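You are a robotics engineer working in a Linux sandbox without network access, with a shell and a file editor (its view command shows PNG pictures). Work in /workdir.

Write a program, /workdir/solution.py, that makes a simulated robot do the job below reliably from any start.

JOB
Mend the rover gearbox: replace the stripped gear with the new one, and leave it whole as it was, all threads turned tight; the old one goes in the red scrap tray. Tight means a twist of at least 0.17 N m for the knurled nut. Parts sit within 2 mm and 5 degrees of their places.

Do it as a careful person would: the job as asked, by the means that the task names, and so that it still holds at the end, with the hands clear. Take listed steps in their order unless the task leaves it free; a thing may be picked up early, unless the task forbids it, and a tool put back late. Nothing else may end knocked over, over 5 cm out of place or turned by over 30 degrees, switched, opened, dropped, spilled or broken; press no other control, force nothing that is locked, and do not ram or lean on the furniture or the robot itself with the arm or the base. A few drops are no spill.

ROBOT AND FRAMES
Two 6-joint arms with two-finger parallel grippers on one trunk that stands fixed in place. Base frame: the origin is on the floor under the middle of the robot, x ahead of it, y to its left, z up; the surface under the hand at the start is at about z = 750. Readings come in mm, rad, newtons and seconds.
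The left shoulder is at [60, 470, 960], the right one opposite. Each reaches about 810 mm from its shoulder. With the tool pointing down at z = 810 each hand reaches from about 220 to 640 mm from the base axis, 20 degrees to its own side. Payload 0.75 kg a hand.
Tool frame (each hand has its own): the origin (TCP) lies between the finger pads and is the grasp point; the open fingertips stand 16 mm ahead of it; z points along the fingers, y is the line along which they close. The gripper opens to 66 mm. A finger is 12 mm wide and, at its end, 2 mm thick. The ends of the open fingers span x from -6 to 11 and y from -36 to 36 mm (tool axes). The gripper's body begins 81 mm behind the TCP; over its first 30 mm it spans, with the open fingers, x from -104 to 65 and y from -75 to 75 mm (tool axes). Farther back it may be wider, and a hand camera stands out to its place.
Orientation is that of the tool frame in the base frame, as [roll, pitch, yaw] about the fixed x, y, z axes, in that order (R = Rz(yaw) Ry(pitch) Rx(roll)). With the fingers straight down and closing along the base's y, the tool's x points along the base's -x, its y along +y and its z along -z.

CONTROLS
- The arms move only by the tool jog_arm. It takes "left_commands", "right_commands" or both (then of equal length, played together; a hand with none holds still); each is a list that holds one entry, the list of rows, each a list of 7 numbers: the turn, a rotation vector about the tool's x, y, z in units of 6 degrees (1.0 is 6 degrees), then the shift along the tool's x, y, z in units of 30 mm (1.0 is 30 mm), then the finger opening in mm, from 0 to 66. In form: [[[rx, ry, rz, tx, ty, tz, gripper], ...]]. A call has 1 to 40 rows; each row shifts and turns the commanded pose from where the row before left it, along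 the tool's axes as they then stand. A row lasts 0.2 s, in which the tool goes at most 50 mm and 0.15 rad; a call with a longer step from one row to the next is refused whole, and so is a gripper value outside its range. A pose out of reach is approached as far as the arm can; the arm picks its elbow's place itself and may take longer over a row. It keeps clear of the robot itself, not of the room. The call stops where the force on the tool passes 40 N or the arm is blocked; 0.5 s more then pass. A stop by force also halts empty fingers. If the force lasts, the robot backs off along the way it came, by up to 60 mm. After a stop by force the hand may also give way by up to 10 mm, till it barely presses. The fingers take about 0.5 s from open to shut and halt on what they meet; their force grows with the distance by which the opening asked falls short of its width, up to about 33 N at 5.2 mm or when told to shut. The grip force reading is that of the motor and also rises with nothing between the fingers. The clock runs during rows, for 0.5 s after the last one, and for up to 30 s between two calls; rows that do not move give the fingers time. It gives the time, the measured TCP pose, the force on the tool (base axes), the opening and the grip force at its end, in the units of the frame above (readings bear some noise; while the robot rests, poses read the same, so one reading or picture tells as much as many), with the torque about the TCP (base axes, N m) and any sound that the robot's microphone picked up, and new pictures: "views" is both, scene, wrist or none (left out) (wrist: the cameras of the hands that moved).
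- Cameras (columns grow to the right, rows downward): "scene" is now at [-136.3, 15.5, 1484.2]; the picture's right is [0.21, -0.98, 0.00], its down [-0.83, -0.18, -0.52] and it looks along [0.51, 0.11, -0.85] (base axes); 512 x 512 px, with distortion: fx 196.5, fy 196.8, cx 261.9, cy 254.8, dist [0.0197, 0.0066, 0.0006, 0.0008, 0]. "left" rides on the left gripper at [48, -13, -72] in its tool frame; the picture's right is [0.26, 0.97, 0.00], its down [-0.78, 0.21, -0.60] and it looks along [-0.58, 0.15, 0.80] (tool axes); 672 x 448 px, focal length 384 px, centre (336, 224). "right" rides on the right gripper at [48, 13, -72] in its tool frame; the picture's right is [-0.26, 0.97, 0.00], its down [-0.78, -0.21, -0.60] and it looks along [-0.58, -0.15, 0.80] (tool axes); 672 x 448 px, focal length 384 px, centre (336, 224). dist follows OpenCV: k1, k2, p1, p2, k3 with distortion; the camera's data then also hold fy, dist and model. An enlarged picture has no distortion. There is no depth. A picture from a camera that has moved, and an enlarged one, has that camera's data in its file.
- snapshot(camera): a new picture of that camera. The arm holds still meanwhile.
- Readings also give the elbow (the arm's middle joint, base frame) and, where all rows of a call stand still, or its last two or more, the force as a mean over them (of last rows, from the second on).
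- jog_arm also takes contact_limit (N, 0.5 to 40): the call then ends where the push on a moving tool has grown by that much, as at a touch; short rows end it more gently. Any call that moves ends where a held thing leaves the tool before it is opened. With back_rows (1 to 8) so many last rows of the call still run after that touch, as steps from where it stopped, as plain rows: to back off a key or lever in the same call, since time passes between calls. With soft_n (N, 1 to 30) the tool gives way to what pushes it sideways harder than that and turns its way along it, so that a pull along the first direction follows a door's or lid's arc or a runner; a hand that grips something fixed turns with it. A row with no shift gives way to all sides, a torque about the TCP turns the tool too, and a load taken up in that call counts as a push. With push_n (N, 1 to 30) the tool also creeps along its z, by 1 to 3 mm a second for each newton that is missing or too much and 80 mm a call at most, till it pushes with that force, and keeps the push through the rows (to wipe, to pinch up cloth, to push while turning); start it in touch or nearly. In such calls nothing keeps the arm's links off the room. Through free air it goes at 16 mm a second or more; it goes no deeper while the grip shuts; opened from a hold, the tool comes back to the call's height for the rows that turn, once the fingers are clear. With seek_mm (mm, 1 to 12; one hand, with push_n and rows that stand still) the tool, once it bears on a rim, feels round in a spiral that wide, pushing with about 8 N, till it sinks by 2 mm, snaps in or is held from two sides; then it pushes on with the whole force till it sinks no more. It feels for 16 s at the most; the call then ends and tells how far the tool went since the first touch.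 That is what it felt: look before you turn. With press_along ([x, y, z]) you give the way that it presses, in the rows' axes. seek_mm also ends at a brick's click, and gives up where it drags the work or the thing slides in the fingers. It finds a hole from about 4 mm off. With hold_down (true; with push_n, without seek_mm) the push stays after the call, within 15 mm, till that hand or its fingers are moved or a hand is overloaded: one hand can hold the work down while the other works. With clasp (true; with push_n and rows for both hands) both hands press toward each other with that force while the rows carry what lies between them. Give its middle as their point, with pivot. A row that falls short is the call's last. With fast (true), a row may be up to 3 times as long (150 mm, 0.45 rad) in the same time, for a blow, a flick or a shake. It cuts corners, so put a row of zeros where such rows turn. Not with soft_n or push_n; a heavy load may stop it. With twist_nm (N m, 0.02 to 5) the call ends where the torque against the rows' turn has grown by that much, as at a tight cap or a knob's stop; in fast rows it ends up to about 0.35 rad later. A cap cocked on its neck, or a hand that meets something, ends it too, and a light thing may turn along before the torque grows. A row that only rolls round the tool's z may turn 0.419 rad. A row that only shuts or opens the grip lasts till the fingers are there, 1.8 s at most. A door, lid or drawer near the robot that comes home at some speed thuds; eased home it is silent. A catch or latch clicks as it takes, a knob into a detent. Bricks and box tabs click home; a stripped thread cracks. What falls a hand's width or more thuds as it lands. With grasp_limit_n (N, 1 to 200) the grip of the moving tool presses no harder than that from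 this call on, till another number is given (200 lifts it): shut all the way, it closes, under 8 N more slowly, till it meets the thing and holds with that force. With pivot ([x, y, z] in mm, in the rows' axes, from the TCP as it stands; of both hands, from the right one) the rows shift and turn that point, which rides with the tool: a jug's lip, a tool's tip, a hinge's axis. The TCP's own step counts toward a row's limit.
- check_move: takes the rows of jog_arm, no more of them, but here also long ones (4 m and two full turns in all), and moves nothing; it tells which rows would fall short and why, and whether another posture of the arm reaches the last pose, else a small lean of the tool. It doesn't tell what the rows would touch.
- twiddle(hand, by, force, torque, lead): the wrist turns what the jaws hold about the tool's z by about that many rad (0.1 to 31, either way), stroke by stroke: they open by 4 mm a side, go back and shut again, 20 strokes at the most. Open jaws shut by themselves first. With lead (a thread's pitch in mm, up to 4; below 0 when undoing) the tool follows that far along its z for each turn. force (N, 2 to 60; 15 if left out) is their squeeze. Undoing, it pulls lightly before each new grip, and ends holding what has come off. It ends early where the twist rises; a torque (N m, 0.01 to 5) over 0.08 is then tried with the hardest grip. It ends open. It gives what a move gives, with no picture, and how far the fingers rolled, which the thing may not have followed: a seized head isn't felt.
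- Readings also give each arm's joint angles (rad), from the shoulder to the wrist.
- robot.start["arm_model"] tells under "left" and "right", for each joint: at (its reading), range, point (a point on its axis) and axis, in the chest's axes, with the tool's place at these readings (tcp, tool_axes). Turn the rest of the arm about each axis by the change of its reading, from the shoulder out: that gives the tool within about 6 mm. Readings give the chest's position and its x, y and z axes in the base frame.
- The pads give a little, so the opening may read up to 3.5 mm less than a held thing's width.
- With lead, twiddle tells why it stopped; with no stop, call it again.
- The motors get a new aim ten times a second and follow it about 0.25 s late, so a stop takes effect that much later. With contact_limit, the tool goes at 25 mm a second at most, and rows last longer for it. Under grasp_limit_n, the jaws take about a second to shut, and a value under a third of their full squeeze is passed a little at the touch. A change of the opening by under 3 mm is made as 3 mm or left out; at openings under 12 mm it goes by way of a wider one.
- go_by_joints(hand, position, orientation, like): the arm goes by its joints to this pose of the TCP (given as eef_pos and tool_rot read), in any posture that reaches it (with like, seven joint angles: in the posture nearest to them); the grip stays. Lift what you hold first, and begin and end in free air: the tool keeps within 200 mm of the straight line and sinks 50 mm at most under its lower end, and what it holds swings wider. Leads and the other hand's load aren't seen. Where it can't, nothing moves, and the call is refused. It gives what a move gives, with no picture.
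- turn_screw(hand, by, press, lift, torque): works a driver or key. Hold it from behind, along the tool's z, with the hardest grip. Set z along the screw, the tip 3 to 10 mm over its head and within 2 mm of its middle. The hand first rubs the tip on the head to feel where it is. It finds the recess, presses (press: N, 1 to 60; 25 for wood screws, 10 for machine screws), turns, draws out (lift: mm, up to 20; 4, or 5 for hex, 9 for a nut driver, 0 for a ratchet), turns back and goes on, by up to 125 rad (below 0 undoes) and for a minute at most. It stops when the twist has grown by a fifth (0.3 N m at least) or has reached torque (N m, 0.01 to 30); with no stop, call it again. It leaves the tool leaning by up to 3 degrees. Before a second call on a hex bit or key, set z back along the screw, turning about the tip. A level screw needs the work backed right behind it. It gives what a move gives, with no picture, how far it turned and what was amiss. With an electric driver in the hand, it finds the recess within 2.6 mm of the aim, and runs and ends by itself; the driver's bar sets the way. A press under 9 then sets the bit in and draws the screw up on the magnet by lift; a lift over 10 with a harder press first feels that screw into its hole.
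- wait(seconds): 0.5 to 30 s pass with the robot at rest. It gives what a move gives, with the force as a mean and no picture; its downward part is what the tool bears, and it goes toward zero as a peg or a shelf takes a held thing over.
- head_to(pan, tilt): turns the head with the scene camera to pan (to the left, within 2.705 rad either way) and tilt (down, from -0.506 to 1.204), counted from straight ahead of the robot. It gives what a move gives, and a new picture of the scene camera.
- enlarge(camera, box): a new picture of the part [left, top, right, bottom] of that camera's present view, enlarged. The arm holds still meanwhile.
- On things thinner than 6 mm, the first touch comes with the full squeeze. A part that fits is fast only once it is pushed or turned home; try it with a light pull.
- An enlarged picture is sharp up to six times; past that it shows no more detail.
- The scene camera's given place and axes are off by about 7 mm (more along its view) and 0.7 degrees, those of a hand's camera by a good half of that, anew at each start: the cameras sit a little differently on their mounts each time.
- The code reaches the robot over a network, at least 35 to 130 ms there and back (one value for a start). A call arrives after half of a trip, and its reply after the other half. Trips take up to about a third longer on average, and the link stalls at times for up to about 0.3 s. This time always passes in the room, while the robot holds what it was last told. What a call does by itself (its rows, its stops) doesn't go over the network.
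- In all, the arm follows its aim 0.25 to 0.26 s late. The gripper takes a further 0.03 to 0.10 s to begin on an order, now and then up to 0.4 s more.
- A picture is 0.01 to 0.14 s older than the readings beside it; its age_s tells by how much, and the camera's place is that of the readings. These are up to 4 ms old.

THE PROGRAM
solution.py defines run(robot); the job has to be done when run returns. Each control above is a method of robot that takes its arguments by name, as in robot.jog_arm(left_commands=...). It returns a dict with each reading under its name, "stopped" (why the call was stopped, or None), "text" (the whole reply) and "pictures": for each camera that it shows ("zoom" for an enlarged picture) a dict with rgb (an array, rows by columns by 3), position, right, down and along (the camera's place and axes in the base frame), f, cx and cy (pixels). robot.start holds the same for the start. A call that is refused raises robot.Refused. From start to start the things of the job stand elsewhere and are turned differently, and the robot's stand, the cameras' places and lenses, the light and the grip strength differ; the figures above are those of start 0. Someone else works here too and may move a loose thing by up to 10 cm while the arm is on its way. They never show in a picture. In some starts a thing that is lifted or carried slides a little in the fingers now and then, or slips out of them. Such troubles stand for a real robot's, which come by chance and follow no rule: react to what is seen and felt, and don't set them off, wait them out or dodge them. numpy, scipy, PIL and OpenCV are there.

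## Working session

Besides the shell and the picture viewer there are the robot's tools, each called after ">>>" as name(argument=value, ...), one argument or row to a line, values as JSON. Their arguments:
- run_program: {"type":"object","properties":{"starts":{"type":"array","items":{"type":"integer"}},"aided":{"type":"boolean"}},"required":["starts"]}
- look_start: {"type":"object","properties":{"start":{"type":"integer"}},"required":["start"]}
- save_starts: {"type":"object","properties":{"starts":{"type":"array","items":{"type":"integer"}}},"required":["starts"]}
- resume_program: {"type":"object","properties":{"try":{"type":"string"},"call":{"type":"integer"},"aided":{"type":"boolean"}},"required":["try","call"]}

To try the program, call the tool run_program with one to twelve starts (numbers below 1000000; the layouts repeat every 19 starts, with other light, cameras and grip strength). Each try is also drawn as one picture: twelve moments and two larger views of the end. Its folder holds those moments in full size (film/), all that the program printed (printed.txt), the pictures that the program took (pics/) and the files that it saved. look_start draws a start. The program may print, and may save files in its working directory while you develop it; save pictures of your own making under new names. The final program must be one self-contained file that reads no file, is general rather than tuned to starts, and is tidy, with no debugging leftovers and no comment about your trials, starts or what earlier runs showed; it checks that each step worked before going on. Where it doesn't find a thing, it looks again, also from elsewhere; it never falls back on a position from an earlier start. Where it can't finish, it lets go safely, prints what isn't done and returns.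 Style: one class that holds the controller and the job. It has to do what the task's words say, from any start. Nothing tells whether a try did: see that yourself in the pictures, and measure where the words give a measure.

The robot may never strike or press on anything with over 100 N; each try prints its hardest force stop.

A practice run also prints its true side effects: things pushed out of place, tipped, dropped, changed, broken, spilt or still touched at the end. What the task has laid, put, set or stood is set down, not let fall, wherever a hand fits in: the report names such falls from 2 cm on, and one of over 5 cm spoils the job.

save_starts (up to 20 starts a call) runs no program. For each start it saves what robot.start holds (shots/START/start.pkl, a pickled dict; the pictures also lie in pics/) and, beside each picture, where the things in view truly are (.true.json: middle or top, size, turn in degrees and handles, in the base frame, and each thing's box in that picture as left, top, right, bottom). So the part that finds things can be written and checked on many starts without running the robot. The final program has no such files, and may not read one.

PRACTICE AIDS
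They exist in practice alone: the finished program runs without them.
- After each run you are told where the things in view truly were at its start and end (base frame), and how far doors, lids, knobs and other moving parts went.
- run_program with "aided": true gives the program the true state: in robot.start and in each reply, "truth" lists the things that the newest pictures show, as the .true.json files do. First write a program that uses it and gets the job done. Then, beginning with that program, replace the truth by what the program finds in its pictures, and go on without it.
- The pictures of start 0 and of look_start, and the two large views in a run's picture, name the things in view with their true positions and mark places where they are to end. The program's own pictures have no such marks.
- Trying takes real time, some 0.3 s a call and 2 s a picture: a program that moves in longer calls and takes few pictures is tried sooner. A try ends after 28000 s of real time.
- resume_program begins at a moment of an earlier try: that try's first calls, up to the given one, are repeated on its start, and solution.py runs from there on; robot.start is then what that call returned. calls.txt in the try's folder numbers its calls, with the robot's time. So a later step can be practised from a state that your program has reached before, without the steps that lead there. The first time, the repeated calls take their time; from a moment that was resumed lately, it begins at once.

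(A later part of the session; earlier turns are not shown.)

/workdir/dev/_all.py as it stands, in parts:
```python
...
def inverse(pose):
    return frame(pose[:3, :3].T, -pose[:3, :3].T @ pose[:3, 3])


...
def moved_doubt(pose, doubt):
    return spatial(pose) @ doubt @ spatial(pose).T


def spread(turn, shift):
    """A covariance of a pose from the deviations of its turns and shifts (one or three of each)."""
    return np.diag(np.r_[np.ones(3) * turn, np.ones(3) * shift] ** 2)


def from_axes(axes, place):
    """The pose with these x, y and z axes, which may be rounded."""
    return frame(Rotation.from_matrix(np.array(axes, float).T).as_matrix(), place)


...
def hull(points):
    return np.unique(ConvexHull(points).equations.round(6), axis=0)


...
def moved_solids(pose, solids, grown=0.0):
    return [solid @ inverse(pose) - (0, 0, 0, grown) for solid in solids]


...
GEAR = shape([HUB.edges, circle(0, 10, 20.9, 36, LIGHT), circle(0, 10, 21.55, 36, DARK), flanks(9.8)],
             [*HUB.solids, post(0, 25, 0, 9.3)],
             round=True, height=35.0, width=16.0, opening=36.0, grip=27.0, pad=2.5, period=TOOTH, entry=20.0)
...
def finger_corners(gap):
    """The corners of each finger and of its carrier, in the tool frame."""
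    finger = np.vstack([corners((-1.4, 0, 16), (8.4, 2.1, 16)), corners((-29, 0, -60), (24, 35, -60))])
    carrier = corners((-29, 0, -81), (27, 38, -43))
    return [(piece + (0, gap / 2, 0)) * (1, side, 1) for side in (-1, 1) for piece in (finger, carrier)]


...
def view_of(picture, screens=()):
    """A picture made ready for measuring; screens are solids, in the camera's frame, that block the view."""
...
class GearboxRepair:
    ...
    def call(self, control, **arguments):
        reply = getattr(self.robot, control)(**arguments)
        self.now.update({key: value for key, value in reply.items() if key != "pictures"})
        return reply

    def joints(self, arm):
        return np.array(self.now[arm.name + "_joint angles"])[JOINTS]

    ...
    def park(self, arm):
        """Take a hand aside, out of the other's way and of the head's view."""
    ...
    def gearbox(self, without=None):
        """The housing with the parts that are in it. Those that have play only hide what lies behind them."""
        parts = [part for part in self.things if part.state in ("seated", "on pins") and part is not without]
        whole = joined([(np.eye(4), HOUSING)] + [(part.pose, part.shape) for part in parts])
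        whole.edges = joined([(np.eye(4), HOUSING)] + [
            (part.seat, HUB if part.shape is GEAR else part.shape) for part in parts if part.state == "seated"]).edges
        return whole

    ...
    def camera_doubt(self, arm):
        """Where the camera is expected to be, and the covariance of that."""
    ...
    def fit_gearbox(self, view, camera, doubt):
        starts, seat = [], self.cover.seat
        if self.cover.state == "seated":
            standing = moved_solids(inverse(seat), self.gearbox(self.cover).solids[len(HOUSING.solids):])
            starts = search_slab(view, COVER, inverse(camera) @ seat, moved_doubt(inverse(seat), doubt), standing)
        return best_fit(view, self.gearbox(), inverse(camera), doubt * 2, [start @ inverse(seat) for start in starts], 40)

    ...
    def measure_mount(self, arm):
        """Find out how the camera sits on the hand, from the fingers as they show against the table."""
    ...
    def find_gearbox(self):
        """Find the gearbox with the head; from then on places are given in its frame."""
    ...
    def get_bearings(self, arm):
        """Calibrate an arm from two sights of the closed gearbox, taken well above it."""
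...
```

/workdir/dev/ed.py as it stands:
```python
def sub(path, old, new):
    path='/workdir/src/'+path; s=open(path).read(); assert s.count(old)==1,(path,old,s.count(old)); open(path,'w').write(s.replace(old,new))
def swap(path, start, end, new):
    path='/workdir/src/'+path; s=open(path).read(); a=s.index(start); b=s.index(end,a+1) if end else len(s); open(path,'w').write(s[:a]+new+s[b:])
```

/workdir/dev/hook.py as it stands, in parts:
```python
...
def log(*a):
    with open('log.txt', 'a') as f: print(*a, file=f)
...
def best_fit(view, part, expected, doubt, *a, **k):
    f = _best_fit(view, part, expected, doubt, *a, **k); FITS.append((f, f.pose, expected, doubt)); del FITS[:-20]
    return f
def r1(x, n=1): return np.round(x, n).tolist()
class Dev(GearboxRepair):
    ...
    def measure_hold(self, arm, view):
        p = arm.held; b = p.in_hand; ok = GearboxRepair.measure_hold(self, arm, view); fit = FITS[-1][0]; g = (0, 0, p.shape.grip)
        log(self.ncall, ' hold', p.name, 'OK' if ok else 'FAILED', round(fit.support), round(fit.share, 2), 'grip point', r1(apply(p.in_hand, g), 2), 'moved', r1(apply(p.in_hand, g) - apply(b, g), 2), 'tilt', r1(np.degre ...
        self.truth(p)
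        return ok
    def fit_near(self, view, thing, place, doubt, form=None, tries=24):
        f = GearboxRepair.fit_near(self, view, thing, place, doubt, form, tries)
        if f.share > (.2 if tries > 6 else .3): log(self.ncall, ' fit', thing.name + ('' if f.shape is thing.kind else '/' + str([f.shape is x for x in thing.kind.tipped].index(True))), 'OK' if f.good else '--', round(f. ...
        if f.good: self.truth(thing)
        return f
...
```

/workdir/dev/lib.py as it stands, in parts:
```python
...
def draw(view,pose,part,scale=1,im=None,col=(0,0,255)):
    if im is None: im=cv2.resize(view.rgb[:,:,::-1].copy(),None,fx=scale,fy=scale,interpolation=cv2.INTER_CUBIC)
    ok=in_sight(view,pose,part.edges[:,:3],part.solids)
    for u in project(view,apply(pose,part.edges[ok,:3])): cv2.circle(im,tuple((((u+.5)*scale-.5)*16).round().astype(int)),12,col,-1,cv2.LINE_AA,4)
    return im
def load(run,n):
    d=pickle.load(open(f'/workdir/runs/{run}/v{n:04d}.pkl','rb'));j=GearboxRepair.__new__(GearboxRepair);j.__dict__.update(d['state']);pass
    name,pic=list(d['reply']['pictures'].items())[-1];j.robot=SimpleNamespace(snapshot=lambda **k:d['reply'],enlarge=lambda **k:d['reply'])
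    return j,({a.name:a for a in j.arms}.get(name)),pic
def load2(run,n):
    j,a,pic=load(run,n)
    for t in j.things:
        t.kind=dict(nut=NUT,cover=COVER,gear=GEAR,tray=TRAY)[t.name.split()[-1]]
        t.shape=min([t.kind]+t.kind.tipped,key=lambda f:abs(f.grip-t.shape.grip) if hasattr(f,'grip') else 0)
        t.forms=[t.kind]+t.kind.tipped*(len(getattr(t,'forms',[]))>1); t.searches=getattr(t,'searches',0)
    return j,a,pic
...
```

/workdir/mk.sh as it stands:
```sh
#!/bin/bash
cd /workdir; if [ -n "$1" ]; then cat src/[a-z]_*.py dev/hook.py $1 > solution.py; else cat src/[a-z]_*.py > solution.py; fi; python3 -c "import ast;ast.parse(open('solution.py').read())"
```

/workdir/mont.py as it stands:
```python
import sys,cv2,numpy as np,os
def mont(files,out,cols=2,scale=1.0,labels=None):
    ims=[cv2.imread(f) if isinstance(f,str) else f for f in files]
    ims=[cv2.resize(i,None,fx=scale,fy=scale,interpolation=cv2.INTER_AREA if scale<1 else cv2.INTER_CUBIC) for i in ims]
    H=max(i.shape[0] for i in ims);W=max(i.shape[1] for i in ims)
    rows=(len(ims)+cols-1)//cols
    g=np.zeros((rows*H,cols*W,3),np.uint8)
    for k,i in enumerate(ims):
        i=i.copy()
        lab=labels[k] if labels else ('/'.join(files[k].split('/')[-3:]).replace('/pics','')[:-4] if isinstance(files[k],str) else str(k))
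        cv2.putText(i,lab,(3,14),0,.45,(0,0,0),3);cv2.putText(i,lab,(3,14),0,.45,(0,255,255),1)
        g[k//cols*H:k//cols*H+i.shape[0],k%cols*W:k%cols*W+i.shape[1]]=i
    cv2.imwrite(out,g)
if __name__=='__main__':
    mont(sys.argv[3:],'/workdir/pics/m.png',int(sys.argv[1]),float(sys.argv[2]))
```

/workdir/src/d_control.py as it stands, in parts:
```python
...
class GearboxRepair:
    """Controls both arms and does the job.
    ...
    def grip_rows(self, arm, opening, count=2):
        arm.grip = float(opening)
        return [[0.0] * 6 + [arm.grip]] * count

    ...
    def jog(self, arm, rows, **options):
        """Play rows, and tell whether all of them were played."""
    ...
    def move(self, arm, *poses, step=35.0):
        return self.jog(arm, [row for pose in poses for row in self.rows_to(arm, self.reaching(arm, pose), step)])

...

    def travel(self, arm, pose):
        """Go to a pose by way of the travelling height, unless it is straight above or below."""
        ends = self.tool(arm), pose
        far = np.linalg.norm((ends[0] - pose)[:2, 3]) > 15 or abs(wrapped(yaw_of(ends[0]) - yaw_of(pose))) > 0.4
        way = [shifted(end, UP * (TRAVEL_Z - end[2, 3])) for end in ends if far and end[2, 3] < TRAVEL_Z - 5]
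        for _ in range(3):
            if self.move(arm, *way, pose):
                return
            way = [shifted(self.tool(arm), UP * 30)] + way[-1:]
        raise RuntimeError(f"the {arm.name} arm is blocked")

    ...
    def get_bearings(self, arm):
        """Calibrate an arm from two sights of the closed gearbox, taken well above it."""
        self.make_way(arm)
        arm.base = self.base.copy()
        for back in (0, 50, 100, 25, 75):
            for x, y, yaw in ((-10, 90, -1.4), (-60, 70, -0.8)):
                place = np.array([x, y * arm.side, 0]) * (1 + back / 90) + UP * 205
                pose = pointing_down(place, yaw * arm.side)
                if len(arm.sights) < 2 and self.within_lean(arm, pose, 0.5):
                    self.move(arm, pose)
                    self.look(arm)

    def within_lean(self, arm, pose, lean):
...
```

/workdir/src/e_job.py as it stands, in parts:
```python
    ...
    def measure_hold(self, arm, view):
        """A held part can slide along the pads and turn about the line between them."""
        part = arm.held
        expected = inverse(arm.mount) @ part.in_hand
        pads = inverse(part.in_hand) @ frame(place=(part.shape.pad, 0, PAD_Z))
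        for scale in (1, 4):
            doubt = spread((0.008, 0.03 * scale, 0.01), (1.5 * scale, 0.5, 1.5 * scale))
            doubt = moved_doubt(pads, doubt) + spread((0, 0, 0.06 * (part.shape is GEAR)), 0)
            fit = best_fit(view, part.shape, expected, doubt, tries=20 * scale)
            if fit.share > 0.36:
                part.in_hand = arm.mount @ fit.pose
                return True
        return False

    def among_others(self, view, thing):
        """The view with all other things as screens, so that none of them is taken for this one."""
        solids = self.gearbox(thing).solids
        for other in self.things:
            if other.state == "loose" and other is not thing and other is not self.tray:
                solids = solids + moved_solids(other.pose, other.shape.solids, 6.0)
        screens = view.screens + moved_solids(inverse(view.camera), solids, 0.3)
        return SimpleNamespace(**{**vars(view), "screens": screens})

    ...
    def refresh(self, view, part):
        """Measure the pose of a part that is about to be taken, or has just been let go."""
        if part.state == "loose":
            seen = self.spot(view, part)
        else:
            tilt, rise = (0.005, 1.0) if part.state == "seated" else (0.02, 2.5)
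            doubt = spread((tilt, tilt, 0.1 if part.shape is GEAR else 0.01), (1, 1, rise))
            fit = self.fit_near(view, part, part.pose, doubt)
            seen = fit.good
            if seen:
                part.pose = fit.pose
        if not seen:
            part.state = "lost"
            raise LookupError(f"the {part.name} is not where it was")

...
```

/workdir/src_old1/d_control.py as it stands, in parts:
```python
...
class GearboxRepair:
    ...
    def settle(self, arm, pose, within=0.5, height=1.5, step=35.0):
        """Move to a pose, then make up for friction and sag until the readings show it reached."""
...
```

```bash
cd /workdir/dev; cat > t40.py <<'EOF'
import lib, json, os
from lib import *
cam=lambda p: from_axes([p['right'],p['down'],p['along']],p['position'])
ims=[]
for n,f in ((7,'009'),(9,'011')):
    j,a,pic=load2('037_start124',n); f=f'/workdir/runs/035_start124/pics/{f}_right.png'; d=json.load(open(f[:-3]+'json'))
    p=dict(pic); p.update({x:d[x] for x in ('right','down','along','position')}); p['rgb']=cv2.imread(f)[:,:,::-1].copy()
    for q in (pic,p):
        v=view_of(q,moved_solids(inverse(a.mount),[hull(x) for x in finger_corners(66)],1.0)); c,dd=j.camera_doubt(a)
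        r=j.fit_gearbox(v,c,dd+spread(.015,6)); C=inverse(r.pose)
        print(n,np.round(q['position'],1),np.round(q['along'],3),'fit',C[:3,3].round(1),C[:3,2].round(3),round(r.share,3),np.sqrt(np.diag(np.linalg.inv(r.information))).round(4))
        ims.append(draw(v,r.pose,j.gearbox()))
mont(ims,'/workdir/pics/m.png',2,1)
EOF
export OMP_NUM_THREADS=1 OPENBLAS_NUM_THREADS=1; python3 t40.py
```

```text
7 [ 434.1  -97.6 1018.1] [ 0.277  0.564 -0.778] fit [ -31.4 -144.8  260. ] [ 0.239  0.539 -0.808] 0.58 [0.0012 0.0013 0.0008 0.1175 0.1841 0.1563]
7 [ 434.6  -95.6 1019.1] [ 0.275  0.559 -0.782] fit [ -32.3 -144.6  254.7] [ 0.223  0.519 -0.825] 0.603 [0.0011 0.0012 0.0008 0.1122 0.1816 0.1456]
9 [ 366.2  -45.4 1022.5] [ 0.528  0.317 -0.788] fit [-97.6 -94.3 265.3] [ 0.502  0.303 -0.81 ] 0.541 [0.0014 0.0015 0.0012 0.1438 0.1591 0.1467]
9 [ 368.3  -43.3 1027.5] [ 0.547  0.329 -0.77 ] fit [-95.2 -92.2 270.4] [ 0.521  0.317 -0.793] 0.534 [0.0014 0.0015 0.0012 0.1405 0.1591 0.1535]
```

```bash
cd /workdir; grep -A22 -E "^--- 7 snapshot" runs/037_start124/trace.txt | cut -c1-160 | head -14; cat > dev/e12.py <<'EOF'
class Dev2(Dev):
    def look(self, arm):
        q0 = self.joints(arm); out = []
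        for k in range(4):
            r = self.call('snapshot', camera=arm.name); p = r['pictures'][arm.name]
            v = view_of(p, moved_solids(inverse(arm.mount), [hull(x) for x in finger_corners(66)], 1.0))
            out.append((v, p, self.joints(arm) - q0, r.get('t')))
            if k: self.call('wait', seconds=0.7)
        c, d = self.camera_doubt(arm)
        for v, p, dq, t in out:
            f = self.fit_gearbox(v, c, d + spread(.015, 6)); C = inverse(f.pose)
            log('STILL', arm.name, t, p.get('age_s'), r1(dq * 1000, 0), r1(p['position']), r1(C[:3, 3]), r1(C[:3, 2], 3), round(f.share, 2))
        return Dev.look(self, arm)
def run(robot):
    j = Dev2(robot)
    try:
        for arm in j.arms: j.measure_mount(arm)
        for arm in j.arms: j.park(arm)
        j.find_gearbox()
        for arm in j.arms[::-1]: j.get_bearings(arm)
    except Exception: log(traceback.format_exc()); print(traceback.format_exc()[-200:])
EOF
./mk.sh dev/e12.py
```

```text
--- 7 snapshot {'camera': 'right'}
taken
--- 8 jog_arm {'right_commands': 6}
t: 17.9
left_eef_pos: [280.3, 418.5, 1008.4]
left_tool_rot: [-3.129, -0.006, -3.138]
left_ft_force: [0.9, -0.9, 0.0]
left_wrist_torque: [0.03, -0.02, 0.02]
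left_finger_gap: 66.0
left_grasp_force: 0.1
left_joint angles: [0.218, -0.424, 0.0, 2.161, 0.012, 1.407, 0.22]
left_elbow: [-7.0, 484.9, 1258.1]
right_eef_pos: [410.8, -18.6, 947.6]
right_tool_rot: [3.128, 0.028, -2.368]
```

>>> run_program(
  starts=[124,53],
  aided=true,
)

```text
start 124: the program ran to its end; ended at 86 s after 42 calls; force stops 0; side effects: none; picture: runs/038_start124/film.png
truly, at the start (base frame, mm): double gear middle [470.0, 60.0, 827.0], turned -90.0 degrees; new gear middle [324.0, 51.0, 767.0], turned -65.0 degrees; gearbox cover middle [470.0, 45.0, 844.0], turned -90.0 degrees; knurled nut middle [470.0, 117.0, 856.0], turned -90.0 degrees; knurled nut middle [470.0, -27.0, 856.0], turned -90.0 degrees; stripped gear middle [472.0, 25.0, 844.0], turned -90.0 degrees; red scrap tray top [364.0, -172.0, 754.0], turned 45.0 degrees; scrap tray middle [364.0, -172.0, 765.0], turned 45.0 degrees; red jumper lead middle [511.0, 247.0, 752.0]; leaflet middle [711.0, 76.0, 883.0], turned -94.0 degrees
truly, at the end (base frame, mm): double gear middle [470.0, 60.0, 827.0], turned -90.0 degrees; new gear middle [324.0, 51.0, 767.0], turned -65.0 degrees; gearbox cover middle [470.0, 45.0, 844.0], turned -90.0 degrees; knurled nut middle [470.0, 117.0, 856.0], turned -90.0 degrees; knurled nut middle [470.0, -27.0, 856.0], turned -90.0 degrees; stripped gear middle [472.0, 25.0, 844.0], turned -90.0 degrees; red scrap tray top [364.0, -172.0, 754.0], turned 45.0 degrees; red jumper lead middle [511.0, 247.0, 752.0]; leaflet middle [711.0, 76.0, 883.0], turned -94.0 degrees; scrap tray middle [364.0, -172.0, 765.0], turned 45.0 degrees; black jumper lead middle [455.0, 490.0, 752.0]

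start 53: the program ran to its end; ended at 80 s after 42 calls; force stops 0; side effects: none; picture: runs/038_start53/film.png
truly, at the start (base frame, mm): double gear middle [470.0, 110.0, 827.0], turned -90.0 degrees; new gear middle [391.0, 57.0, 767.0], turned 91.0 degrees; gearbox cover middle [470.0, 95.0, 844.0], turned -90.0 degrees; knurled nut middle [470.0, 167.0, 856.0], turned -90.0 degrees; knurled nut middle [470.0, 23.0, 856.0], turned -90.0 degrees; red scrap tray top [391.0, -129.0, 754.0], turned -81.0 degrees; scrap tray middle [391.0, -129.0, 765.0], turned -81.0 degrees; red jumper lead middle [511.0, 297.0, 752.0]; leaflet middle [692.0, 132.0, 883.0], turned -81.0 degrees
truly, at the end (base frame, mm): double gear middle [470.0, 110.0, 827.0], turned -90.0 degrees; new gear middle [391.0, 57.0, 767.0], turned 91.0 degrees; gearbox cover middle [470.0, 95.0, 844.0], turned -90.0 degrees; knurled nut middle [470.0, 167.0, 856.0], turned -90.0 degrees; knurled nut middle [470.0, 23.0, 856.0], turned -90.0 degrees; stripped gear middle [472.0, 75.0, 844.0], turned -90.0 degrees; red scrap tray top [391.0, -129.0, 754.0], turned -81.0 degrees; red jumper lead middle [511.0, 297.0, 752.0]; leaflet middle [692.0, 132.0, 883.0], turned -81.0 degrees; scrap tray middle [391.0, -129.0, 765.0], turned -81.0 degrees; black jumper lead middle [455.0, 540.0, 752.0]
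```

```bash
cd /workdir; for r in runs/038_*; do echo $r; grep -E "STILL|sight" $r/log.txt | sed 's/, /,/g;s/\.0\b//g'; done
```

```text
runs/038_start124
STILL right None 0.035 [0,0,0,0,0,0] [433.7,-96.5,1018.9] [-32.4,-144.4,257.7] [0.226,0.529,-0.818] 0.58
STILL right None 0.024 [0,0,0,0,0,0] [434.1,-96.2,1020] [-31.7,-143.5,262.9] [0.237,0.541,-0.807] 0.6
STILL right None 0.042 [0,12,-28,0,12,-3] [434.3,-96,1020.7] [-31.4,-143.2,263.8] [0.24,0.544,-0.804] 0.58
STILL right None 0.043 [0,12,-28,0,12,-3] [434.3,-95.9,1020.7] [-31.3,-143.1,263.8] [0.24,0.544,-0.804] 0.58
14  sight r OK 308 0.59 [-2.61,1.74,1.81] [-3.1,-8.1,-10.2] maha 0.7 
STILL right None 0.021 [0,0,0,0,0,0] [367.2,-45.7,1021.1] [-96.5,-94.7,264] [0.504,0.295,-0.812] 0.55
STILL right None 0.03 [0,0,0,0,0,0] [367.2,-45.7,1021.5] [-96.4,-94.8,264.6] [0.504,0.296,-0.811] 0.54
STILL right None 0.031 [2,0,-7,0,4,0] [367.1,-45.5,1022.1] [-96.6,-94.5,265] [0.505,0.296,-0.811] 0.54
STILL right None 0.019 [2,0,-9,0,4,0] [367,-45.4,1022.5] [-96.7,-94.5,265.3] [0.505,0.297,-0.81] 0.55
23  sight r OK 269 0.54 [0.45,-0.14,-0.11] [1.9,0.3,3.5] maha 4 
STILL left None 0.02 [0,0,0,0,0,0] [437.9,180.7,1019.4] [-27.6,136.7,271.5] [0.176,-0.578,-0.797] 0.59
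STILL left None 0.039 [0,0,0,0,0,0] [438,180.7,1019.4] [-27.5,136.7,271.5] [0.176,-0.578,-0.797] 0.59
STILL left None 0.027 [0,4,-9,0,4,0] [438.1,180.5,1019.5] [-27.4,136.5,271.6] [0.176,-0.579,-0.796] 0.58
STILL left None 0.051 [2,4,-9,0,4,0] [438.2,180.4,1019.5] [-27.4,136.4,271.7] [0.176,-0.579,-0.796] 0.58
33  sight l OK 309 0.6 [-1.02,0.79,-6.19] [-2.5,-3,-7.4] maha 3.5 
STILL left None 0.021 [0,0,0,0,0,0] [368.4,136,1019.3] [-98.1,95.2,271.7] [0.501,-0.31,-0.808] 0.56
STILL left None 0.02 [0,0,0,0,0,0] [368.3,136.1,1019.4] [-98.1,95.3,271.7] [0.501,-0.31,-0.808] 0.56
STILL left None 0.051 [0,0,1,0,-2,2] [368.2,136.1,1019.5] [-98.3,95.3,271.8] [0.501,-0.31,-0.808] 0.57
STILL left None 0.029 [0,-1,1,0,-2,2] [368.1,136.1,1019.7] [-98.4,95.3,272] [0.501,-0.31,-0.808] 0.56
42  sight l OK 276 0.56 [-0.1,0.19,0.14] [-0.2,-0.1,0.6] maha 0.8 
runs/038_start53
STILL right None 0.024 [0,0,0,0,0,0] [431.4,-43.2,997.7] [-44.3,-131.4,249.8] [0.394,0.725,-0.565] 0.48
STILL right None 0.021 [0,0,0,0,0,0] [431.4,-43.2,997.7] [-43.9,-131.7,249.1] [0.392,0.727,-0.563] 0.47
STILL right None 0.048 [0,0,0,0,2,0] [431.4,-43.2,997.4] [-44,-131.8,248.6] [0.392,0.728,-0.563] 0.46
STILL right None 0.031 [0,2,0,0,2,0] [431.4,-43.6,997.1] [-44.4,-131.3,249.3] [0.393,0.724,-0.566] 0.47
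14  sight r OK 200 0.47 [2.47,-2.55,1.22] [-0.1,21,-17.8] maha 2.7 
STILL right None 0.028 [0,0,0,0,0,0] [367.7,-20.9,1007.5] [-107.4,-109.1,257.8] [0.595,0.419,-0.685] 0.53
STILL right None 0.039 [0,0,0,0,0,0] [367.6,-21,1007.6] [-107.6,-109.2,257.9] [0.595,0.418,-0.686] 0.5
STILL right None 0.042 [2,0,-2,0,3,2] [367.5,-21,1008] [-107.7,-109.1,258.4] [0.595,0.419,-0.686] 0.52
STILL right None 0.025 [2,-1,-4,0,3,2] [367.4,-20.9,1008.4] [-107.8,-109.1,258.8] [0.596,0.419,-0.685] 0.52
23  sight r OK 256 0.52 [0.15,-0.23,0] [1.1,0.6,3.8] maha 3.2 
STILL left None 0.045 [0,0,0,0,0,0] [440.1,243.2,1010.3] [-34.7,147.6,259.1] [0.276,-0.538,-0.796] 0.59
STILL left None 0.018 [0,0,0,0,0,0] [440.5,243,1010] [-34,147.3,258.7] [0.275,-0.538,-0.797] 0.58
STILL left None 0.045 [0,4,-7,0,3,-1] [441.2,242.7,1010.7] [-33.6,147.1,259.4] [0.275,-0.539,-0.796] 0.6
STILL left None 0.038 [0,6,-9,0,3,-1] [441.3,242.5,1010.8] [-33.5,146.9,259.5] [0.275,-0.539,-0.796] 0.59
33  sight l OK 308 0.59 [-0.67,-0.43,2.59] [1.8,9.1,-17.2] maha 1.5 
STILL left None 0.049 [0,0,0,0,0,0] [373.8,193.1,1021.7] [-100.4,95.8,270.5] [0.5,-0.308,-0.809] 0.6
STILL left None 0.046 [0,0,0,0,0,0] [373.7,193.1,1022] [-100.5,95.9,270.7] [0.501,-0.307,-0.809] 0.6
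STILL left None 0.026 [2,-2,2,-1,0,3] [373.5,193.2,1022] [-100.7,96,270.8] [0.501,-0.307,-0.809] 0.59
STILL left None 0.019 [2,-2,2,-3,2,5] [373.3,193.9,1022.1] [-100.8,96.4,270.9] [0.501,-0.304,-0.81] 0.6
42  sight l OK 286 0.58 [-0.01,0.22,0.19] [-0.7,1.3,-0.7] maha 1.3 
```

```bash
cd /workdir; cat > /tmp/p.py <<'EOF'
import sys; sys.path.insert(0,'/workdir/dev')
from ed import *
sub('d_control.py','''    def travel(self, arm, pose):''','''    def settle(self, arm):
        """After a long move the joints go on creeping for a while, and a picture would not match the readings."""
        for _ in range(4):
            before = self.joints(arm)
            self.jog(arm, self.grip_rows(arm, arm.grip, 1))
            if np.abs(self.joints(arm) - before).max() < 0.006:
                break

    def travel(self, arm, pose):''')
sub('d_control.py','''            if self.move(arm, *way, pose):
                return
''','''            if self.move(arm, *way, pose):
                return self.settle(arm)
''')
sub('d_control.py','''                    self.move(arm, pose)
                    self.look(arm)''','''                    self.move(arm, pose)
                    self.settle(arm)
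                    self.look(arm)''')
swap('e_job.py','''        for scale in (1, 4):
            doubt = spread((0.008, 0.03''','    def among_others','''        for scale in (1, 4):
            doubt = spread((0.008, 0.03 * scale, 0.01), (1.5 * scale, 0.5, 1.5 * scale))
            doubt = moved_doubt(pads, doubt) + spread((0, 0, 0.06 * (part.shape is GEAR)), 0)
            fit = best_fit(view, part.shape, expected, doubt, tries=20 * scale)
            if fit.share > 0.36:
                part.in_hand = arm.mount @ fit.pose
                break

''')
sub('e_job.py','''            doubt = spread((tilt, tilt, 0.1 if part.shape is GEAR else 0.01), (1, 1, rise))
            fit = self.fit_near(view, part, part.pose, doubt)
''','''            doubt = spread((tilt, tilt, 0.1 if part.shape is GEAR else 0.01), (1, 1, rise))
            fit = self.fit_near(view, part, part.pose, doubt)
            if not fit.good:
                fit = self.fit_near(view, part, part.pose, doubt + spread(0.01, 3), tries=80)
''')
s=open('/workdir/dev/hook.py').read()
s=s.replace("ok = GearboxRepair.measure_hold(self, arm, view);","GearboxRepair.measure_hold(self, arm, view); ok = p.in_hand is not b;")
open('/workdir/dev/hook.py','w').write(s)
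EOF
python3 /tmp/p.py; grep -n "travel(" src/*.py; grep -n "arm.grip\b" src/*.py; ./mk.sh dev/e10.py
```

```text
src/d_control.py:186:    def travel(self, arm, pose):
src/e_job.py:132:                self.travel(arm, pose)
src/e_job.py:258:                self.travel(arm, pose)
src/e_job.py:306:        self.travel(arm, shifted(pose, UP * 45))
src/e_job.py:325:        self.travel(arm, shifted(self.placing(arm, place), UP * height))
src/e_job.py:398:            self.travel(arm, shifted(self.over_stud(arm, nut.pose, 0), UP * 35))
src/d_control.py:118:            rows.append([*(twist_of(inverse(arm.command) @ pose) / ROW_UNITS).tolist(), arm.grip])
src/d_control.py:133:        return [[0.0, 0.0, float(turn / count / ROW_UNITS[2]), 0.0, 0.0, 0.0, arm.grip]] * count
src/d_control.py:136:        arm.grip = float(opening)
src/d_control.py:137:        return [[0.0] * 6 + [arm.grip]] * count
src/d_control.py:182:            self.jog(arm, self.grip_rows(arm, arm.grip, 1))
src/d_control.py:241:            arm.grip = OPEN
src/e_job.py:250:        arm.grip = part.shape.opening
src/e_job.py:397:            arm.grip = NUT.opening
```

```bash
cd /workdir; cat mk.sh; ls; wc -l src/*.py
```

```text
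#!/bin/bash
cd /workdir; if [ -n "$1" ]; then cat src/[a-z]_*.py dev/hook.py $1 > solution.py; else cat src/[a-z]_*.py > solution.py; fi; python3 -c "import ast;ast.parse(open('solution.py').read())"
dev
final_v1.py
mk.sh
mont.py
pics
runs
shots
solution.py
src
src_old1
src_old2
src_old3
src_old4
src_old5
src_old6
src_old7
start0
tab.py
  155 src/a_geom.py
  181 src/b_shapes.py
  242 src/c_vision.py
  370 src/d_control.py
  638 src/e_job.py
 1586 total
```

```bash
cd /workdir; cat src/d_control.py
```

```text
# ---------------------------------------------------------------------------------------- the job

TABLE_Z = 750.0
TRAVEL_Z = 175.0
LOOKOUTS = [(30, 130, -1.2), (10, -130, 1.2), (-150, 130, -1.5), (-150, -100, 1.5), (-140, 160, 1.5),
            (-140, -100, -1.5), (-60, 260, 0), (-60, -230, 0), (-60, 0, 0)]
WORK_AREA = np.array([[200.0, -330.0, TABLE_Z], [200.0, 380.0, TABLE_Z], [620.0, 0.0, TABLE_Z]])
SURVEY_AREA = np.array([[-200.0, -300.0, 0.0], [-200.0, 390.0, 0.0], [130.0, 0.0, 0.0]])
PLATFORM = hull(corners((-300, -700, 0), (180, 700, 835)))
LEANS = np.arange(0, 0.56, 0.025)
ASLANT = np.array([0.72, -0.72])
BACK_OFF = np.array([0.0, -0.032, -0.02, 0.0, 0.052, 0.0])
ASIDE = np.array([0.014, 0.0, 0.0, 0.0, 0.0, 0.0])
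SLACK = np.array([0.0, -0.021, -0.018, 0.0, 0.006, 0.0])
STROKE = 2.9
THREAD = 6 * 2 * np.pi
TIGHT = 0.17


class GearboxRepair:
    """Controls both arms and does the job.

    A thing that is not where it was thought to be raises LookupError, upon which it is looked for
    and the step is begun again. A step that cannot be done raises RuntimeError.
    """

    def __init__(self, robot):
        self.robot, self.now = robot, dict(robot.start)
        chest = from_axes(self.now["chest axes"], self.now["chest position"])
        self.arms = []
        for name, side in (("left", 1), ("right", -1)):
            arm = SimpleNamespace(
                name=name, side=side, chain=chain_of(self.now["arm_model"][name], chest), grip=OPEN, held=None,
                base=np.eye(4), offsets=np.zeros(6), mount=camera_mount(side), mount_doubt=spread(0.007, 4.5),
                sights=[], postures=np.zeros((0, 6)), ripple=np.zeros((0, 6)), lag=np.zeros(3), skew=np.zeros(3),
                astray=np.zeros(6), parked=False)
            self.take_up_command(arm)
            self.arms.append(arm)
        self.base, self.head = np.eye(4), None
        self.things = [
            SimpleNamespace(name=name, kind=form, forms=[form], shape=form, seat=seat, pose=seat, state=state,
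                            undone=0.0, searches=0)
            for name, form, seat, state in (
                ("left nut", NUT, upright(0, STUD_Y, NUT_Z), "seated"),
                ("right nut", NUT, upright(0, -STUD_Y, NUT_Z), "seated"),
                ("cover", COVER, upright(0, 0, COVER_Z), "seated"),
                ("old gear", GEAR, upright(0, AXLE_Y, GEAR_Z), "seated"),
                ("new gear", GEAR, upright(0, AXLE_Y, GEAR_Z), "lost"),
                ("scrap tray", TRAY, None, "lost"))]
        *self.nuts, self.cover, self.old_gear, self.new_gear, self.tray = self.things
        self.new_gear.pose = self.tray.pose = np.eye(4)

    # ------------------------------------------------------------------------- readings and motion

    def call(self, control, **arguments):
        reply = getattr(self.robot, control)(**arguments)
        self.now.update({key: value for key, value in reply.items() if key != "pictures"})
        return reply

    def joints(self, arm):
        return np.array(self.now[arm.name + "_joint angles"])[JOINTS]

    def gap(self, arm):
        return self.now[arm.name + "_finger_gap"]

    def twist(self, arm):
        """The torque with which the hand turns what it holds clockwise, as seen from above."""
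        return self.now[arm.name + "_wrist_torque"][2]

    def true_joints(self, arm, joints):
        return joints + arm.offsets + likeness(joints, arm.postures)[0] @ arm.ripple

    def tool(self, arm, joints=None):
        """Where the tool truly is at these joint readings, or now, as far as the hand's camera has told."""
        return arm.base @ forward(arm.chain, self.true_joints(arm, self.joints(arm) if joints is None else joints))[0]

    def joints_for(self, arm, pose):
        """The joint readings at which the tool truly has this pose, or None if it cannot get there."""
        true = backward(arm.chain, inverse(arm.base) @ pose)
        if true is None:
            return None
        joints = 2 * true - self.true_joints(arm, true)
        joints += true - self.true_joints(arm, joints)
        inside = (joints > arm.chain.limits[:, 0] + 0.03) & (joints < arm.chain.limits[:, 1] - 0.03)
        return joints if inside.all() and joints[2] > STRAIGHT_ELBOW else None

    def toward(self, arm, place):
        """The bearing of a place from the arm's shoulder."""
        ray = np.asarray(place)[:2] - apply(arm.base, arm.chain.shoulder)[:2]
        return np.arctan2(ray[1], ray[0])

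    def reaching(self, arm, pose):
        """The joint readings for a pose, leaning about the pads as far as the arm needs to get there."""
        pads = frame(place=apply(pose, (0, 0, PAD_Z)))
        bearing = self.toward(arm, pads[:3, 3])
        for lean in np.arange(0, 0.8, 0.004):
            leaning = frame(rotation_by(lean * np.array([np.sin(bearing), -np.cos(bearing), 0])))
            joints = self.joints_for(arm, pads @ leaning @ inverse(pads) @ pose)
            if joints is not None:
                return joints
        raise RuntimeError(f"the {arm.name} hand cannot reach {pose[:3, 3].round()}")

    def take_up_command(self, arm):
        """Go on from the measured pose, after the robot has ended a move by itself."""
        arm.goal = self.joints(arm)
        arm.command = forward(arm.chain, arm.goal)[0]

    def rows_to(self, arm, joints, step=35.0):
        """Rows that take the tool along a straight line to the pose of these joint readings."""
        end = forward(arm.chain, joints)[0][:3, 3] + arm.lag
        start, spin = arm.command[:3, 3].copy(), joints - arm.goal
        turn = np.abs(spin[5] - spin[0]) + np.abs(spin[3]) + np.abs(spin[1] + spin[2] + spin[4])
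        count = max(1, int(np.ceil(max(np.linalg.norm(end - start) / step, turn / 0.11))))
        rows = []
        for share in np.arange(1, count + 1) / count:
            facing = rotation_by(arm.skew) @ forward(arm.chain, arm.goal + share * spin)[0][:3, :3]
            pose = frame(facing, start + share * (end - start))
            rows.append([*(twist_of(inverse(arm.command) @ pose) / ROW_UNITS).tolist(), arm.grip])
            arm.command = pose
        arm.goal = joints
        return rows

    def roll_of(self, arm, joints):
        """The wrist's angle about the tool's z, which is clockwise as seen from above."""
        return joints[5] * np.sign(arm.chain.axes[5] @ arm.chain.tool[:3, 2])

    def roll_rows(self, arm, roll, step=0.41, pivot=(0, 0, 0)):
        """Rows that turn the tool about its z, or a line beside it, until the wrist stands at this angle."""
        turn = roll - self.roll_of(arm, arm.goal)
        count = int(abs(turn) / step) + 1
        arm.goal = np.r_[arm.goal[:5], self.roll_of(arm, np.full(6, roll))]
        arm.command = arm.command @ turned_about(pivot, turn)
        return [[0.0, 0.0, float(turn / count / ROW_UNITS[2]), 0.0, 0.0, 0.0, arm.grip]] * count

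    def grip_rows(self, arm, opening, count=2):
        arm.grip = float(opening)
        return [[0.0] * 6 + [arm.grip]] * count

    def easing_rows(self, arm):
        """Rows that centre the command in the joints' slack, so that the tool neither pushes nor sags."""
        return self.rows_to(arm, self.joints(arm) - arm.astray + SLACK / 2)

    def release_rows(self, arm, form):
        return self.easing_rows(arm) + self.grip_rows(arm, form.opening)

    def jog(self, arm, rows, **options):
        """Play rows, and tell whether all of them were played."""
        arm.parked = False
        for first in range(0, len(rows), 40):
            try:
                reply = self.call("jog_arm", **{arm.name + "_commands": [rows[first:first + 40]]}, **options)
                cut_short = reply["stopped"] or any("out of reach" in key for key in reply)
            except self.robot.Refused:
                cut_short = True
            if cut_short:
                self.take_up_command(arm)
                break
        if arm.held and self.gap(arm) < arm.held.shape.width - 6:
            self.lose(arm)
        return not cut_short

    def lose(self, arm):
        part, arm.held = arm.held, None
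        part.state, part.pose = "lost", self.tool(arm) @ part.in_hand
        self.may_have_tipped(part)
        raise LookupError(f"the {part.name} slipped from the fingers")

    def move(self, arm, *poses, step=35.0):
        return self.jog(arm, [row for pose in poses for row in self.rows_to(arm, self.reaching(arm, pose), step)])

    def lift(self, arm, height, step=7.0):
        """Take up the joints' slack, rise straight up from where the tool is, and tell how far it got."""
        tool = self.tool(arm)
        joints = [self.reaching(arm, shifted(tool, UP * rise)) - arm.astray + SLACK for rise in (0, height)]
        self.jog(arm, self.rows_to(arm, joints[0]) + self.rows_to(arm, joints[1], step))
        return self.tool(arm)[2, 3] - tool[2, 3]

    def settle(self, arm):
        """After a long move the joints go on creeping for a while, and a picture would not match the readings."""
        for _ in range(4):
            before = self.joints(arm)
            self.jog(arm, self.grip_rows(arm, arm.grip, 1))
            if np.abs(self.joints(arm) - before).max() < 0.006:
                break

    def travel(self, arm, pose):
        """Go to a pose by way of the travelling height, unless it is straight above or below."""
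        ends = self.tool(arm), pose
        far = np.linalg.norm((ends[0] - pose)[:2, 3]) > 15 or abs(wrapped(yaw_of(ends[0]) - yaw_of(pose))) > 0.4
        way = [shifted(end, UP * (TRAVEL_Z - end[2, 3])) for end in ends if far and end[2, 3] < TRAVEL_Z - 5]
        for _ in range(3):
            if self.move(arm, *way, pose):
                return self.settle(arm)
            way = [shifted(self.tool(arm), UP * 30)] + way[-1:]
        raise RuntimeError(f"the {arm.name} arm is blocked")

    def approach(self, arm, pose, within=0.5, tries=5):
        """Come down on a pose. Friction makes the joints trail their command, so they always arrive
        from the same side, and what they still miss by is added to the command for the next try."""
        joints = self.reaching(arm, pose)
        pose, change = self.tool(arm, joints), np.zeros(3)
        for _ in range(tries):
            rows = [row for detour in (BACK_OFF, BACK_OFF + ASIDE, BACK_OFF)
                    for row in self.rows_to(arm, joints + detour)]
            self.jog(arm, rows + self.rows_to(arm, joints, 11))
            tool, arm.astray = self.tool(arm), self.joints(arm) - joints
            miss, skew = ((pose - tool)[:3, 3], rotation_vector(pose @ inverse(tool))) @ arm.base[:3, :3]
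            askew = np.linalg.norm(skew) > 0.012 + 0.004 * within
            arrived = np.hypot(*miss[:2]) < within and abs(miss[2]) < within + 0.7 and not askew
            change = miss * (0.5 * UP if arrived else 0.5 if miss @ change < 0 else 0.9)
            arm.lag, arm.skew = np.clip(arm.lag + change, -20, 20), np.clip(arm.skew + askew * skew, -0.03, 0.03)
            if arrived:
                return True
        return False

    def lower(self, arm, pose, beyond=3.0, lead=4.0):
        """Lower the tool towards a pose until something stops it, and tell how far above the pose that is.
        The command never leads the tool by more than a few millimetres, which keeps the push light."""
        left = self.tool(arm)[2, 3] - pose[2, 3]
        while True:
            aim = max(left - lead, -beyond)
            self.move(arm, shifted(pose, UP * aim), step=3)
            before, left = left, self.tool(arm)[2, 3] - pose[2, 3]
            if before - left < 0.6 or aim == -beyond or self.now[arm.name + "_ft_force"][2] > 5 + 2.5 * lead:
                return left

    def feel_for_hole(self, arm):
        """Let the robot search in a spiral until the held part slips over its pin."""
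        down = {"press_along": (-UP @ self.tool(arm)[:3, :3]).tolist()}
        if self.jog(arm, self.grip_rows(arm, 0, 3), push_n=8, seek_mm=4, **down):
            # The spiral has left the command somewhere unknown. A stop on contact brings it back to the tool.
            self.take_up_command(arm)
            self.jog(arm, [[0.0] * 3 + [0.06 * each for each in down["press_along"]] + [0.0]] * 6, contact_limit=1)

    def park(self, arm):
        """Take a hand aside, out of the other's way and of the head's view."""
        if not arm.parked:
            tool = self.tool(arm)
            if arm.sights and tool[2, 3] < TRAVEL_Z - 5:
                self.move(arm, shifted(tool, UP * (TRAVEL_Z - tool[2, 3])))
            arm.grip = OPEN
            joints = backward(arm.chain, pointing_down((280, 420 * arm.side, 1010), 0))
            arm.parked = self.jog(arm, self.rows_to(arm, joints))

    def make_way(self, arm):
        self.park(self.arms[arm is self.arms[0]])

    # --------------------------------------------------------------------------------- calibrating

    def gearbox(self, without=None):
        """The housing with the parts that are in it. Those that have play only hide what lies behind them."""
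        parts = [part for part in self.things if part.state in ("seated", "on pins") and part is not without]
        whole = joined([(np.eye(4), HOUSING)] + [(part.pose, part.shape) for part in parts])
        whole.edges = joined([(np.eye(4), HOUSING)] + [
            (part.seat, HUB if part.shape is GEAR else part.shape) for part in parts if part.state == "seated"]).edges
        return whole

    def calibrate(self, arm):
        """Fit joint offsets, the arm's place and the camera's mount to all sights of the gearbox."""
        count = len(arm.sights)
        arm.postures = np.array([sight.joints for sight in arm.sights])
        arm.ripple = np.vstack([arm.ripple, np.zeros((count - len(arm.ripple), 6))])
        doubt = block_diag(np.eye(6) * 0.04 ** 2, np.eye(3) * 9.0 ** 2, arm.mount_doubt,
                           np.kron(likeness(arm.postures, arm.postures) + np.eye(count) * 0.0008 ** 2, np.eye(6)))
        noise = block_diag(*[sight.noise for sight in arm.sights])
        for _ in range(3):
            slopes, misses = np.zeros((6 * count, len(doubt))), []
            state = np.r_[arm.offsets, arm.base[:3, 3] - self.base[:3, 3],
                          twist_of(inverse(arm.seen_mount) @ arm.mount),
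                          (likeness(arm.postures, arm.postures) @ arm.ripple).ravel()]
            for k, sight in enumerate(arm.sights):
                camera, rows = self.camera_slopes(arm, sight.joints)
                slopes[6 * k:6 * k + 6, :15], slopes[6 * k:6 * k + 6, 15 + 6 * k:21 + 6 * k] = rows, rows[:, :6]
                misses.append(twist_of(sight.camera @ inverse(camera)))
            arm.gain = slopes.T @ np.linalg.inv(slopes @ doubt @ slopes.T + noise)
            pull = arm.gain @ (np.ravel(misses) + slopes @ state)
            state, arm.ripple = doubt @ pull, pull[15:].reshape(count, 6)
            arm.offsets, arm.base = state[:6], shifted(self.base, state[6:9])
            arm.mount = arm.seen_mount @ motion(state[9:15])
        arm.gain = arm.gain @ slopes

    def camera_slopes(self, arm, joints):
        """The camera's pose at these readings, and its twist for each of the calibrated numbers."""
        pose, twists = forward(arm.chain, self.true_joints(arm, joints))
        camera = arm.base @ pose @ arm.mount
        return camera, np.c_[spatial(arm.base) @ twists, np.eye(6)[:, 3:], spatial(camera)]

    def camera_doubt(self, arm):
        """Where the camera is expected to be, and the covariance of that."""
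        joints = self.joints(arm)
        camera, rows = self.camera_slopes(arm, joints)
        shared = block_diag(np.eye(6) * 0.04 ** 2, np.eye(3) * 9.0 ** 2, arm.mount_doubt)
        doubt = rows @ shared @ rows.T + rows[:, :6] @ rows[:, :6].T * (0.004 ** 2 + 0.0015 ** 2)
        if arm.sights:
            link = np.c_[rows @ shared, rows[:, :6] @ np.kron(likeness(joints, arm.postures), np.eye(6))]
            doubt = doubt - link @ arm.gain @ link.T
        return camera, doubt + spread(0.001, 0.3)

    def fit_gearbox(self, view, camera, doubt):
        starts, seat = [], self.cover.seat
        if self.cover.state == "seated":
            standing = moved_solids(inverse(seat), self.gearbox(self.cover).solids[len(HOUSING.solids):])
            starts = search_slab(view, COVER, inverse(camera) @ seat, moved_doubt(inverse(seat), doubt), standing)
        return best_fit(view, self.gearbox(), inverse(camera), doubt * 2, [start @ inverse(seat) for start in starts], 40)

    def anchor(self, arm, view):
        """Fit the gearbox in a hand's picture and renew the arm's calibration with it.
        From afar its finer edges merge, so a lower share will do there, unless a wider search finds a better fit."""
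        camera, doubt = self.camera_doubt(arm)
        fit = self.fit_gearbox(view, camera, doubt)
        if fit.support > 60 and fit.share < 0.38:
            fit = max(fit, self.fit_gearbox(view, camera, doubt + spread(0.015, 6)), key=lambda each: each.merit)
        if fit.support > 20 and fit.share > (0.29 if fit.support > 110 else 0.38):
            noise = np.linalg.inv(fit.information + np.linalg.inv(spread(0.05, 10))) + spread(0.0008, 0.1)
            arm.sights.append(SimpleNamespace(joints=self.joints(arm), camera=inverse(fit.pose), noise=noise))
            self.calibrate(arm)

    def measure_mount(self, arm):
        """Find out how the camera sits on the hand, from the fingers as they show against the table."""
        picture = self.robot.start["pictures"][arm.name]
        for place in ((330, 250, 980), (300, 150, 930), (350, 350, 930)):
            fit = find_fingers(view_of(picture), self.gap(arm), arm.mount, moved_doubt(arm.mount, arm.mount_doubt))
            if fit.share > 0.6:
                arm.seen_mount = arm.mount = inverse(fit.pose)
                information = spatial(arm.mount).T @ fit.information @ spatial(arm.mount)
                arm.mount_doubt = np.linalg.inv(np.linalg.inv(arm.mount_doubt) + information) + spread(0, 0.15)
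                return
            self.make_way(arm)
            joints = backward(arm.chain, pointing_down(np.multiply(place, (1, arm.side, 1)), 0))
            self.jog(arm, self.rows_to(arm, joints))
            picture = self.call("snapshot", camera=arm.name)["pictures"][arm.name]
        raise RuntimeError(f"the {arm.name} camera does not show the fingers")

    def find_gearbox(self):
        """Find the gearbox with the head; from then on places are given in its frame."""
        whole, seat = self.gearbox(), self.cover.seat
        standing = moved_solids(inverse(seat), self.gearbox(self.cover).solids[len(HOUSING.solids):])
        for pan in (0.0, 0.3, -0.3):
            self.head = view_of(self.call("head_to", pan=pan, tilt=0.95)["pictures"]["scene"])
            wide = self.overview(WORK_AREA * (1, 1 + 2 * abs(pan), 1))
            for place in patches(wide, COVER, TABLE_Z + COVER_Z, (400, 0), 500):
                doubt, fits = spread((0.015, 0.015, 0.03), (8, 8, 10)), []
                near = self.overview(apply(place, corners((-50, -130, -COVER_Z), (50, 130, 20))))
                for yaw in (0, np.pi):
                    expected = inverse(near.camera) @ place @ upright(0, 0, 0, yaw)
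                    starts = [start @ inverse(seat) for start in search_slab(near, COVER, expected, doubt, standing)]
                    fits.append(best_fit(near, whole, expected @ inverse(seat), doubt, starts))
                fit = max(fits, key=lambda each: each.merit)
                if fit.share > 0.38:
                    self.base = inverse(near.camera @ fit.pose)
                    return
        raise RuntimeError("the gearbox was not found")

    def get_bearings(self, arm):
        """Calibrate an arm from two sights of the closed gearbox, taken well above it."""
        self.make_way(arm)
        arm.base = self.base.copy()
        for back in (0, 50, 100, 25, 75):
            for x, y, yaw in ((-10, 90, -1.4), (-60, 70, -0.8)):
                place = np.array([x, y * arm.side, 0]) * (1 + back / 90) + UP * 205
                pose = pointing_down(place, yaw * arm.side)
                if len(arm.sights) < 2 and self.within_lean(arm, pose, 0.5):
                    self.move(arm, pose)
                    self.settle(arm)
                    self.look(arm)

    def within_lean(self, arm, pose, lean):
        ray = pose[:3, 3] + UP * WRIST_TO_TCP * np.cos(lean) - apply(arm.base, arm.chain.shoulder)
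        return np.hypot(np.hypot(*ray[:2]) - WRIST_TO_TCP * np.sin(lean), ray[2]) < REACH - 10
```

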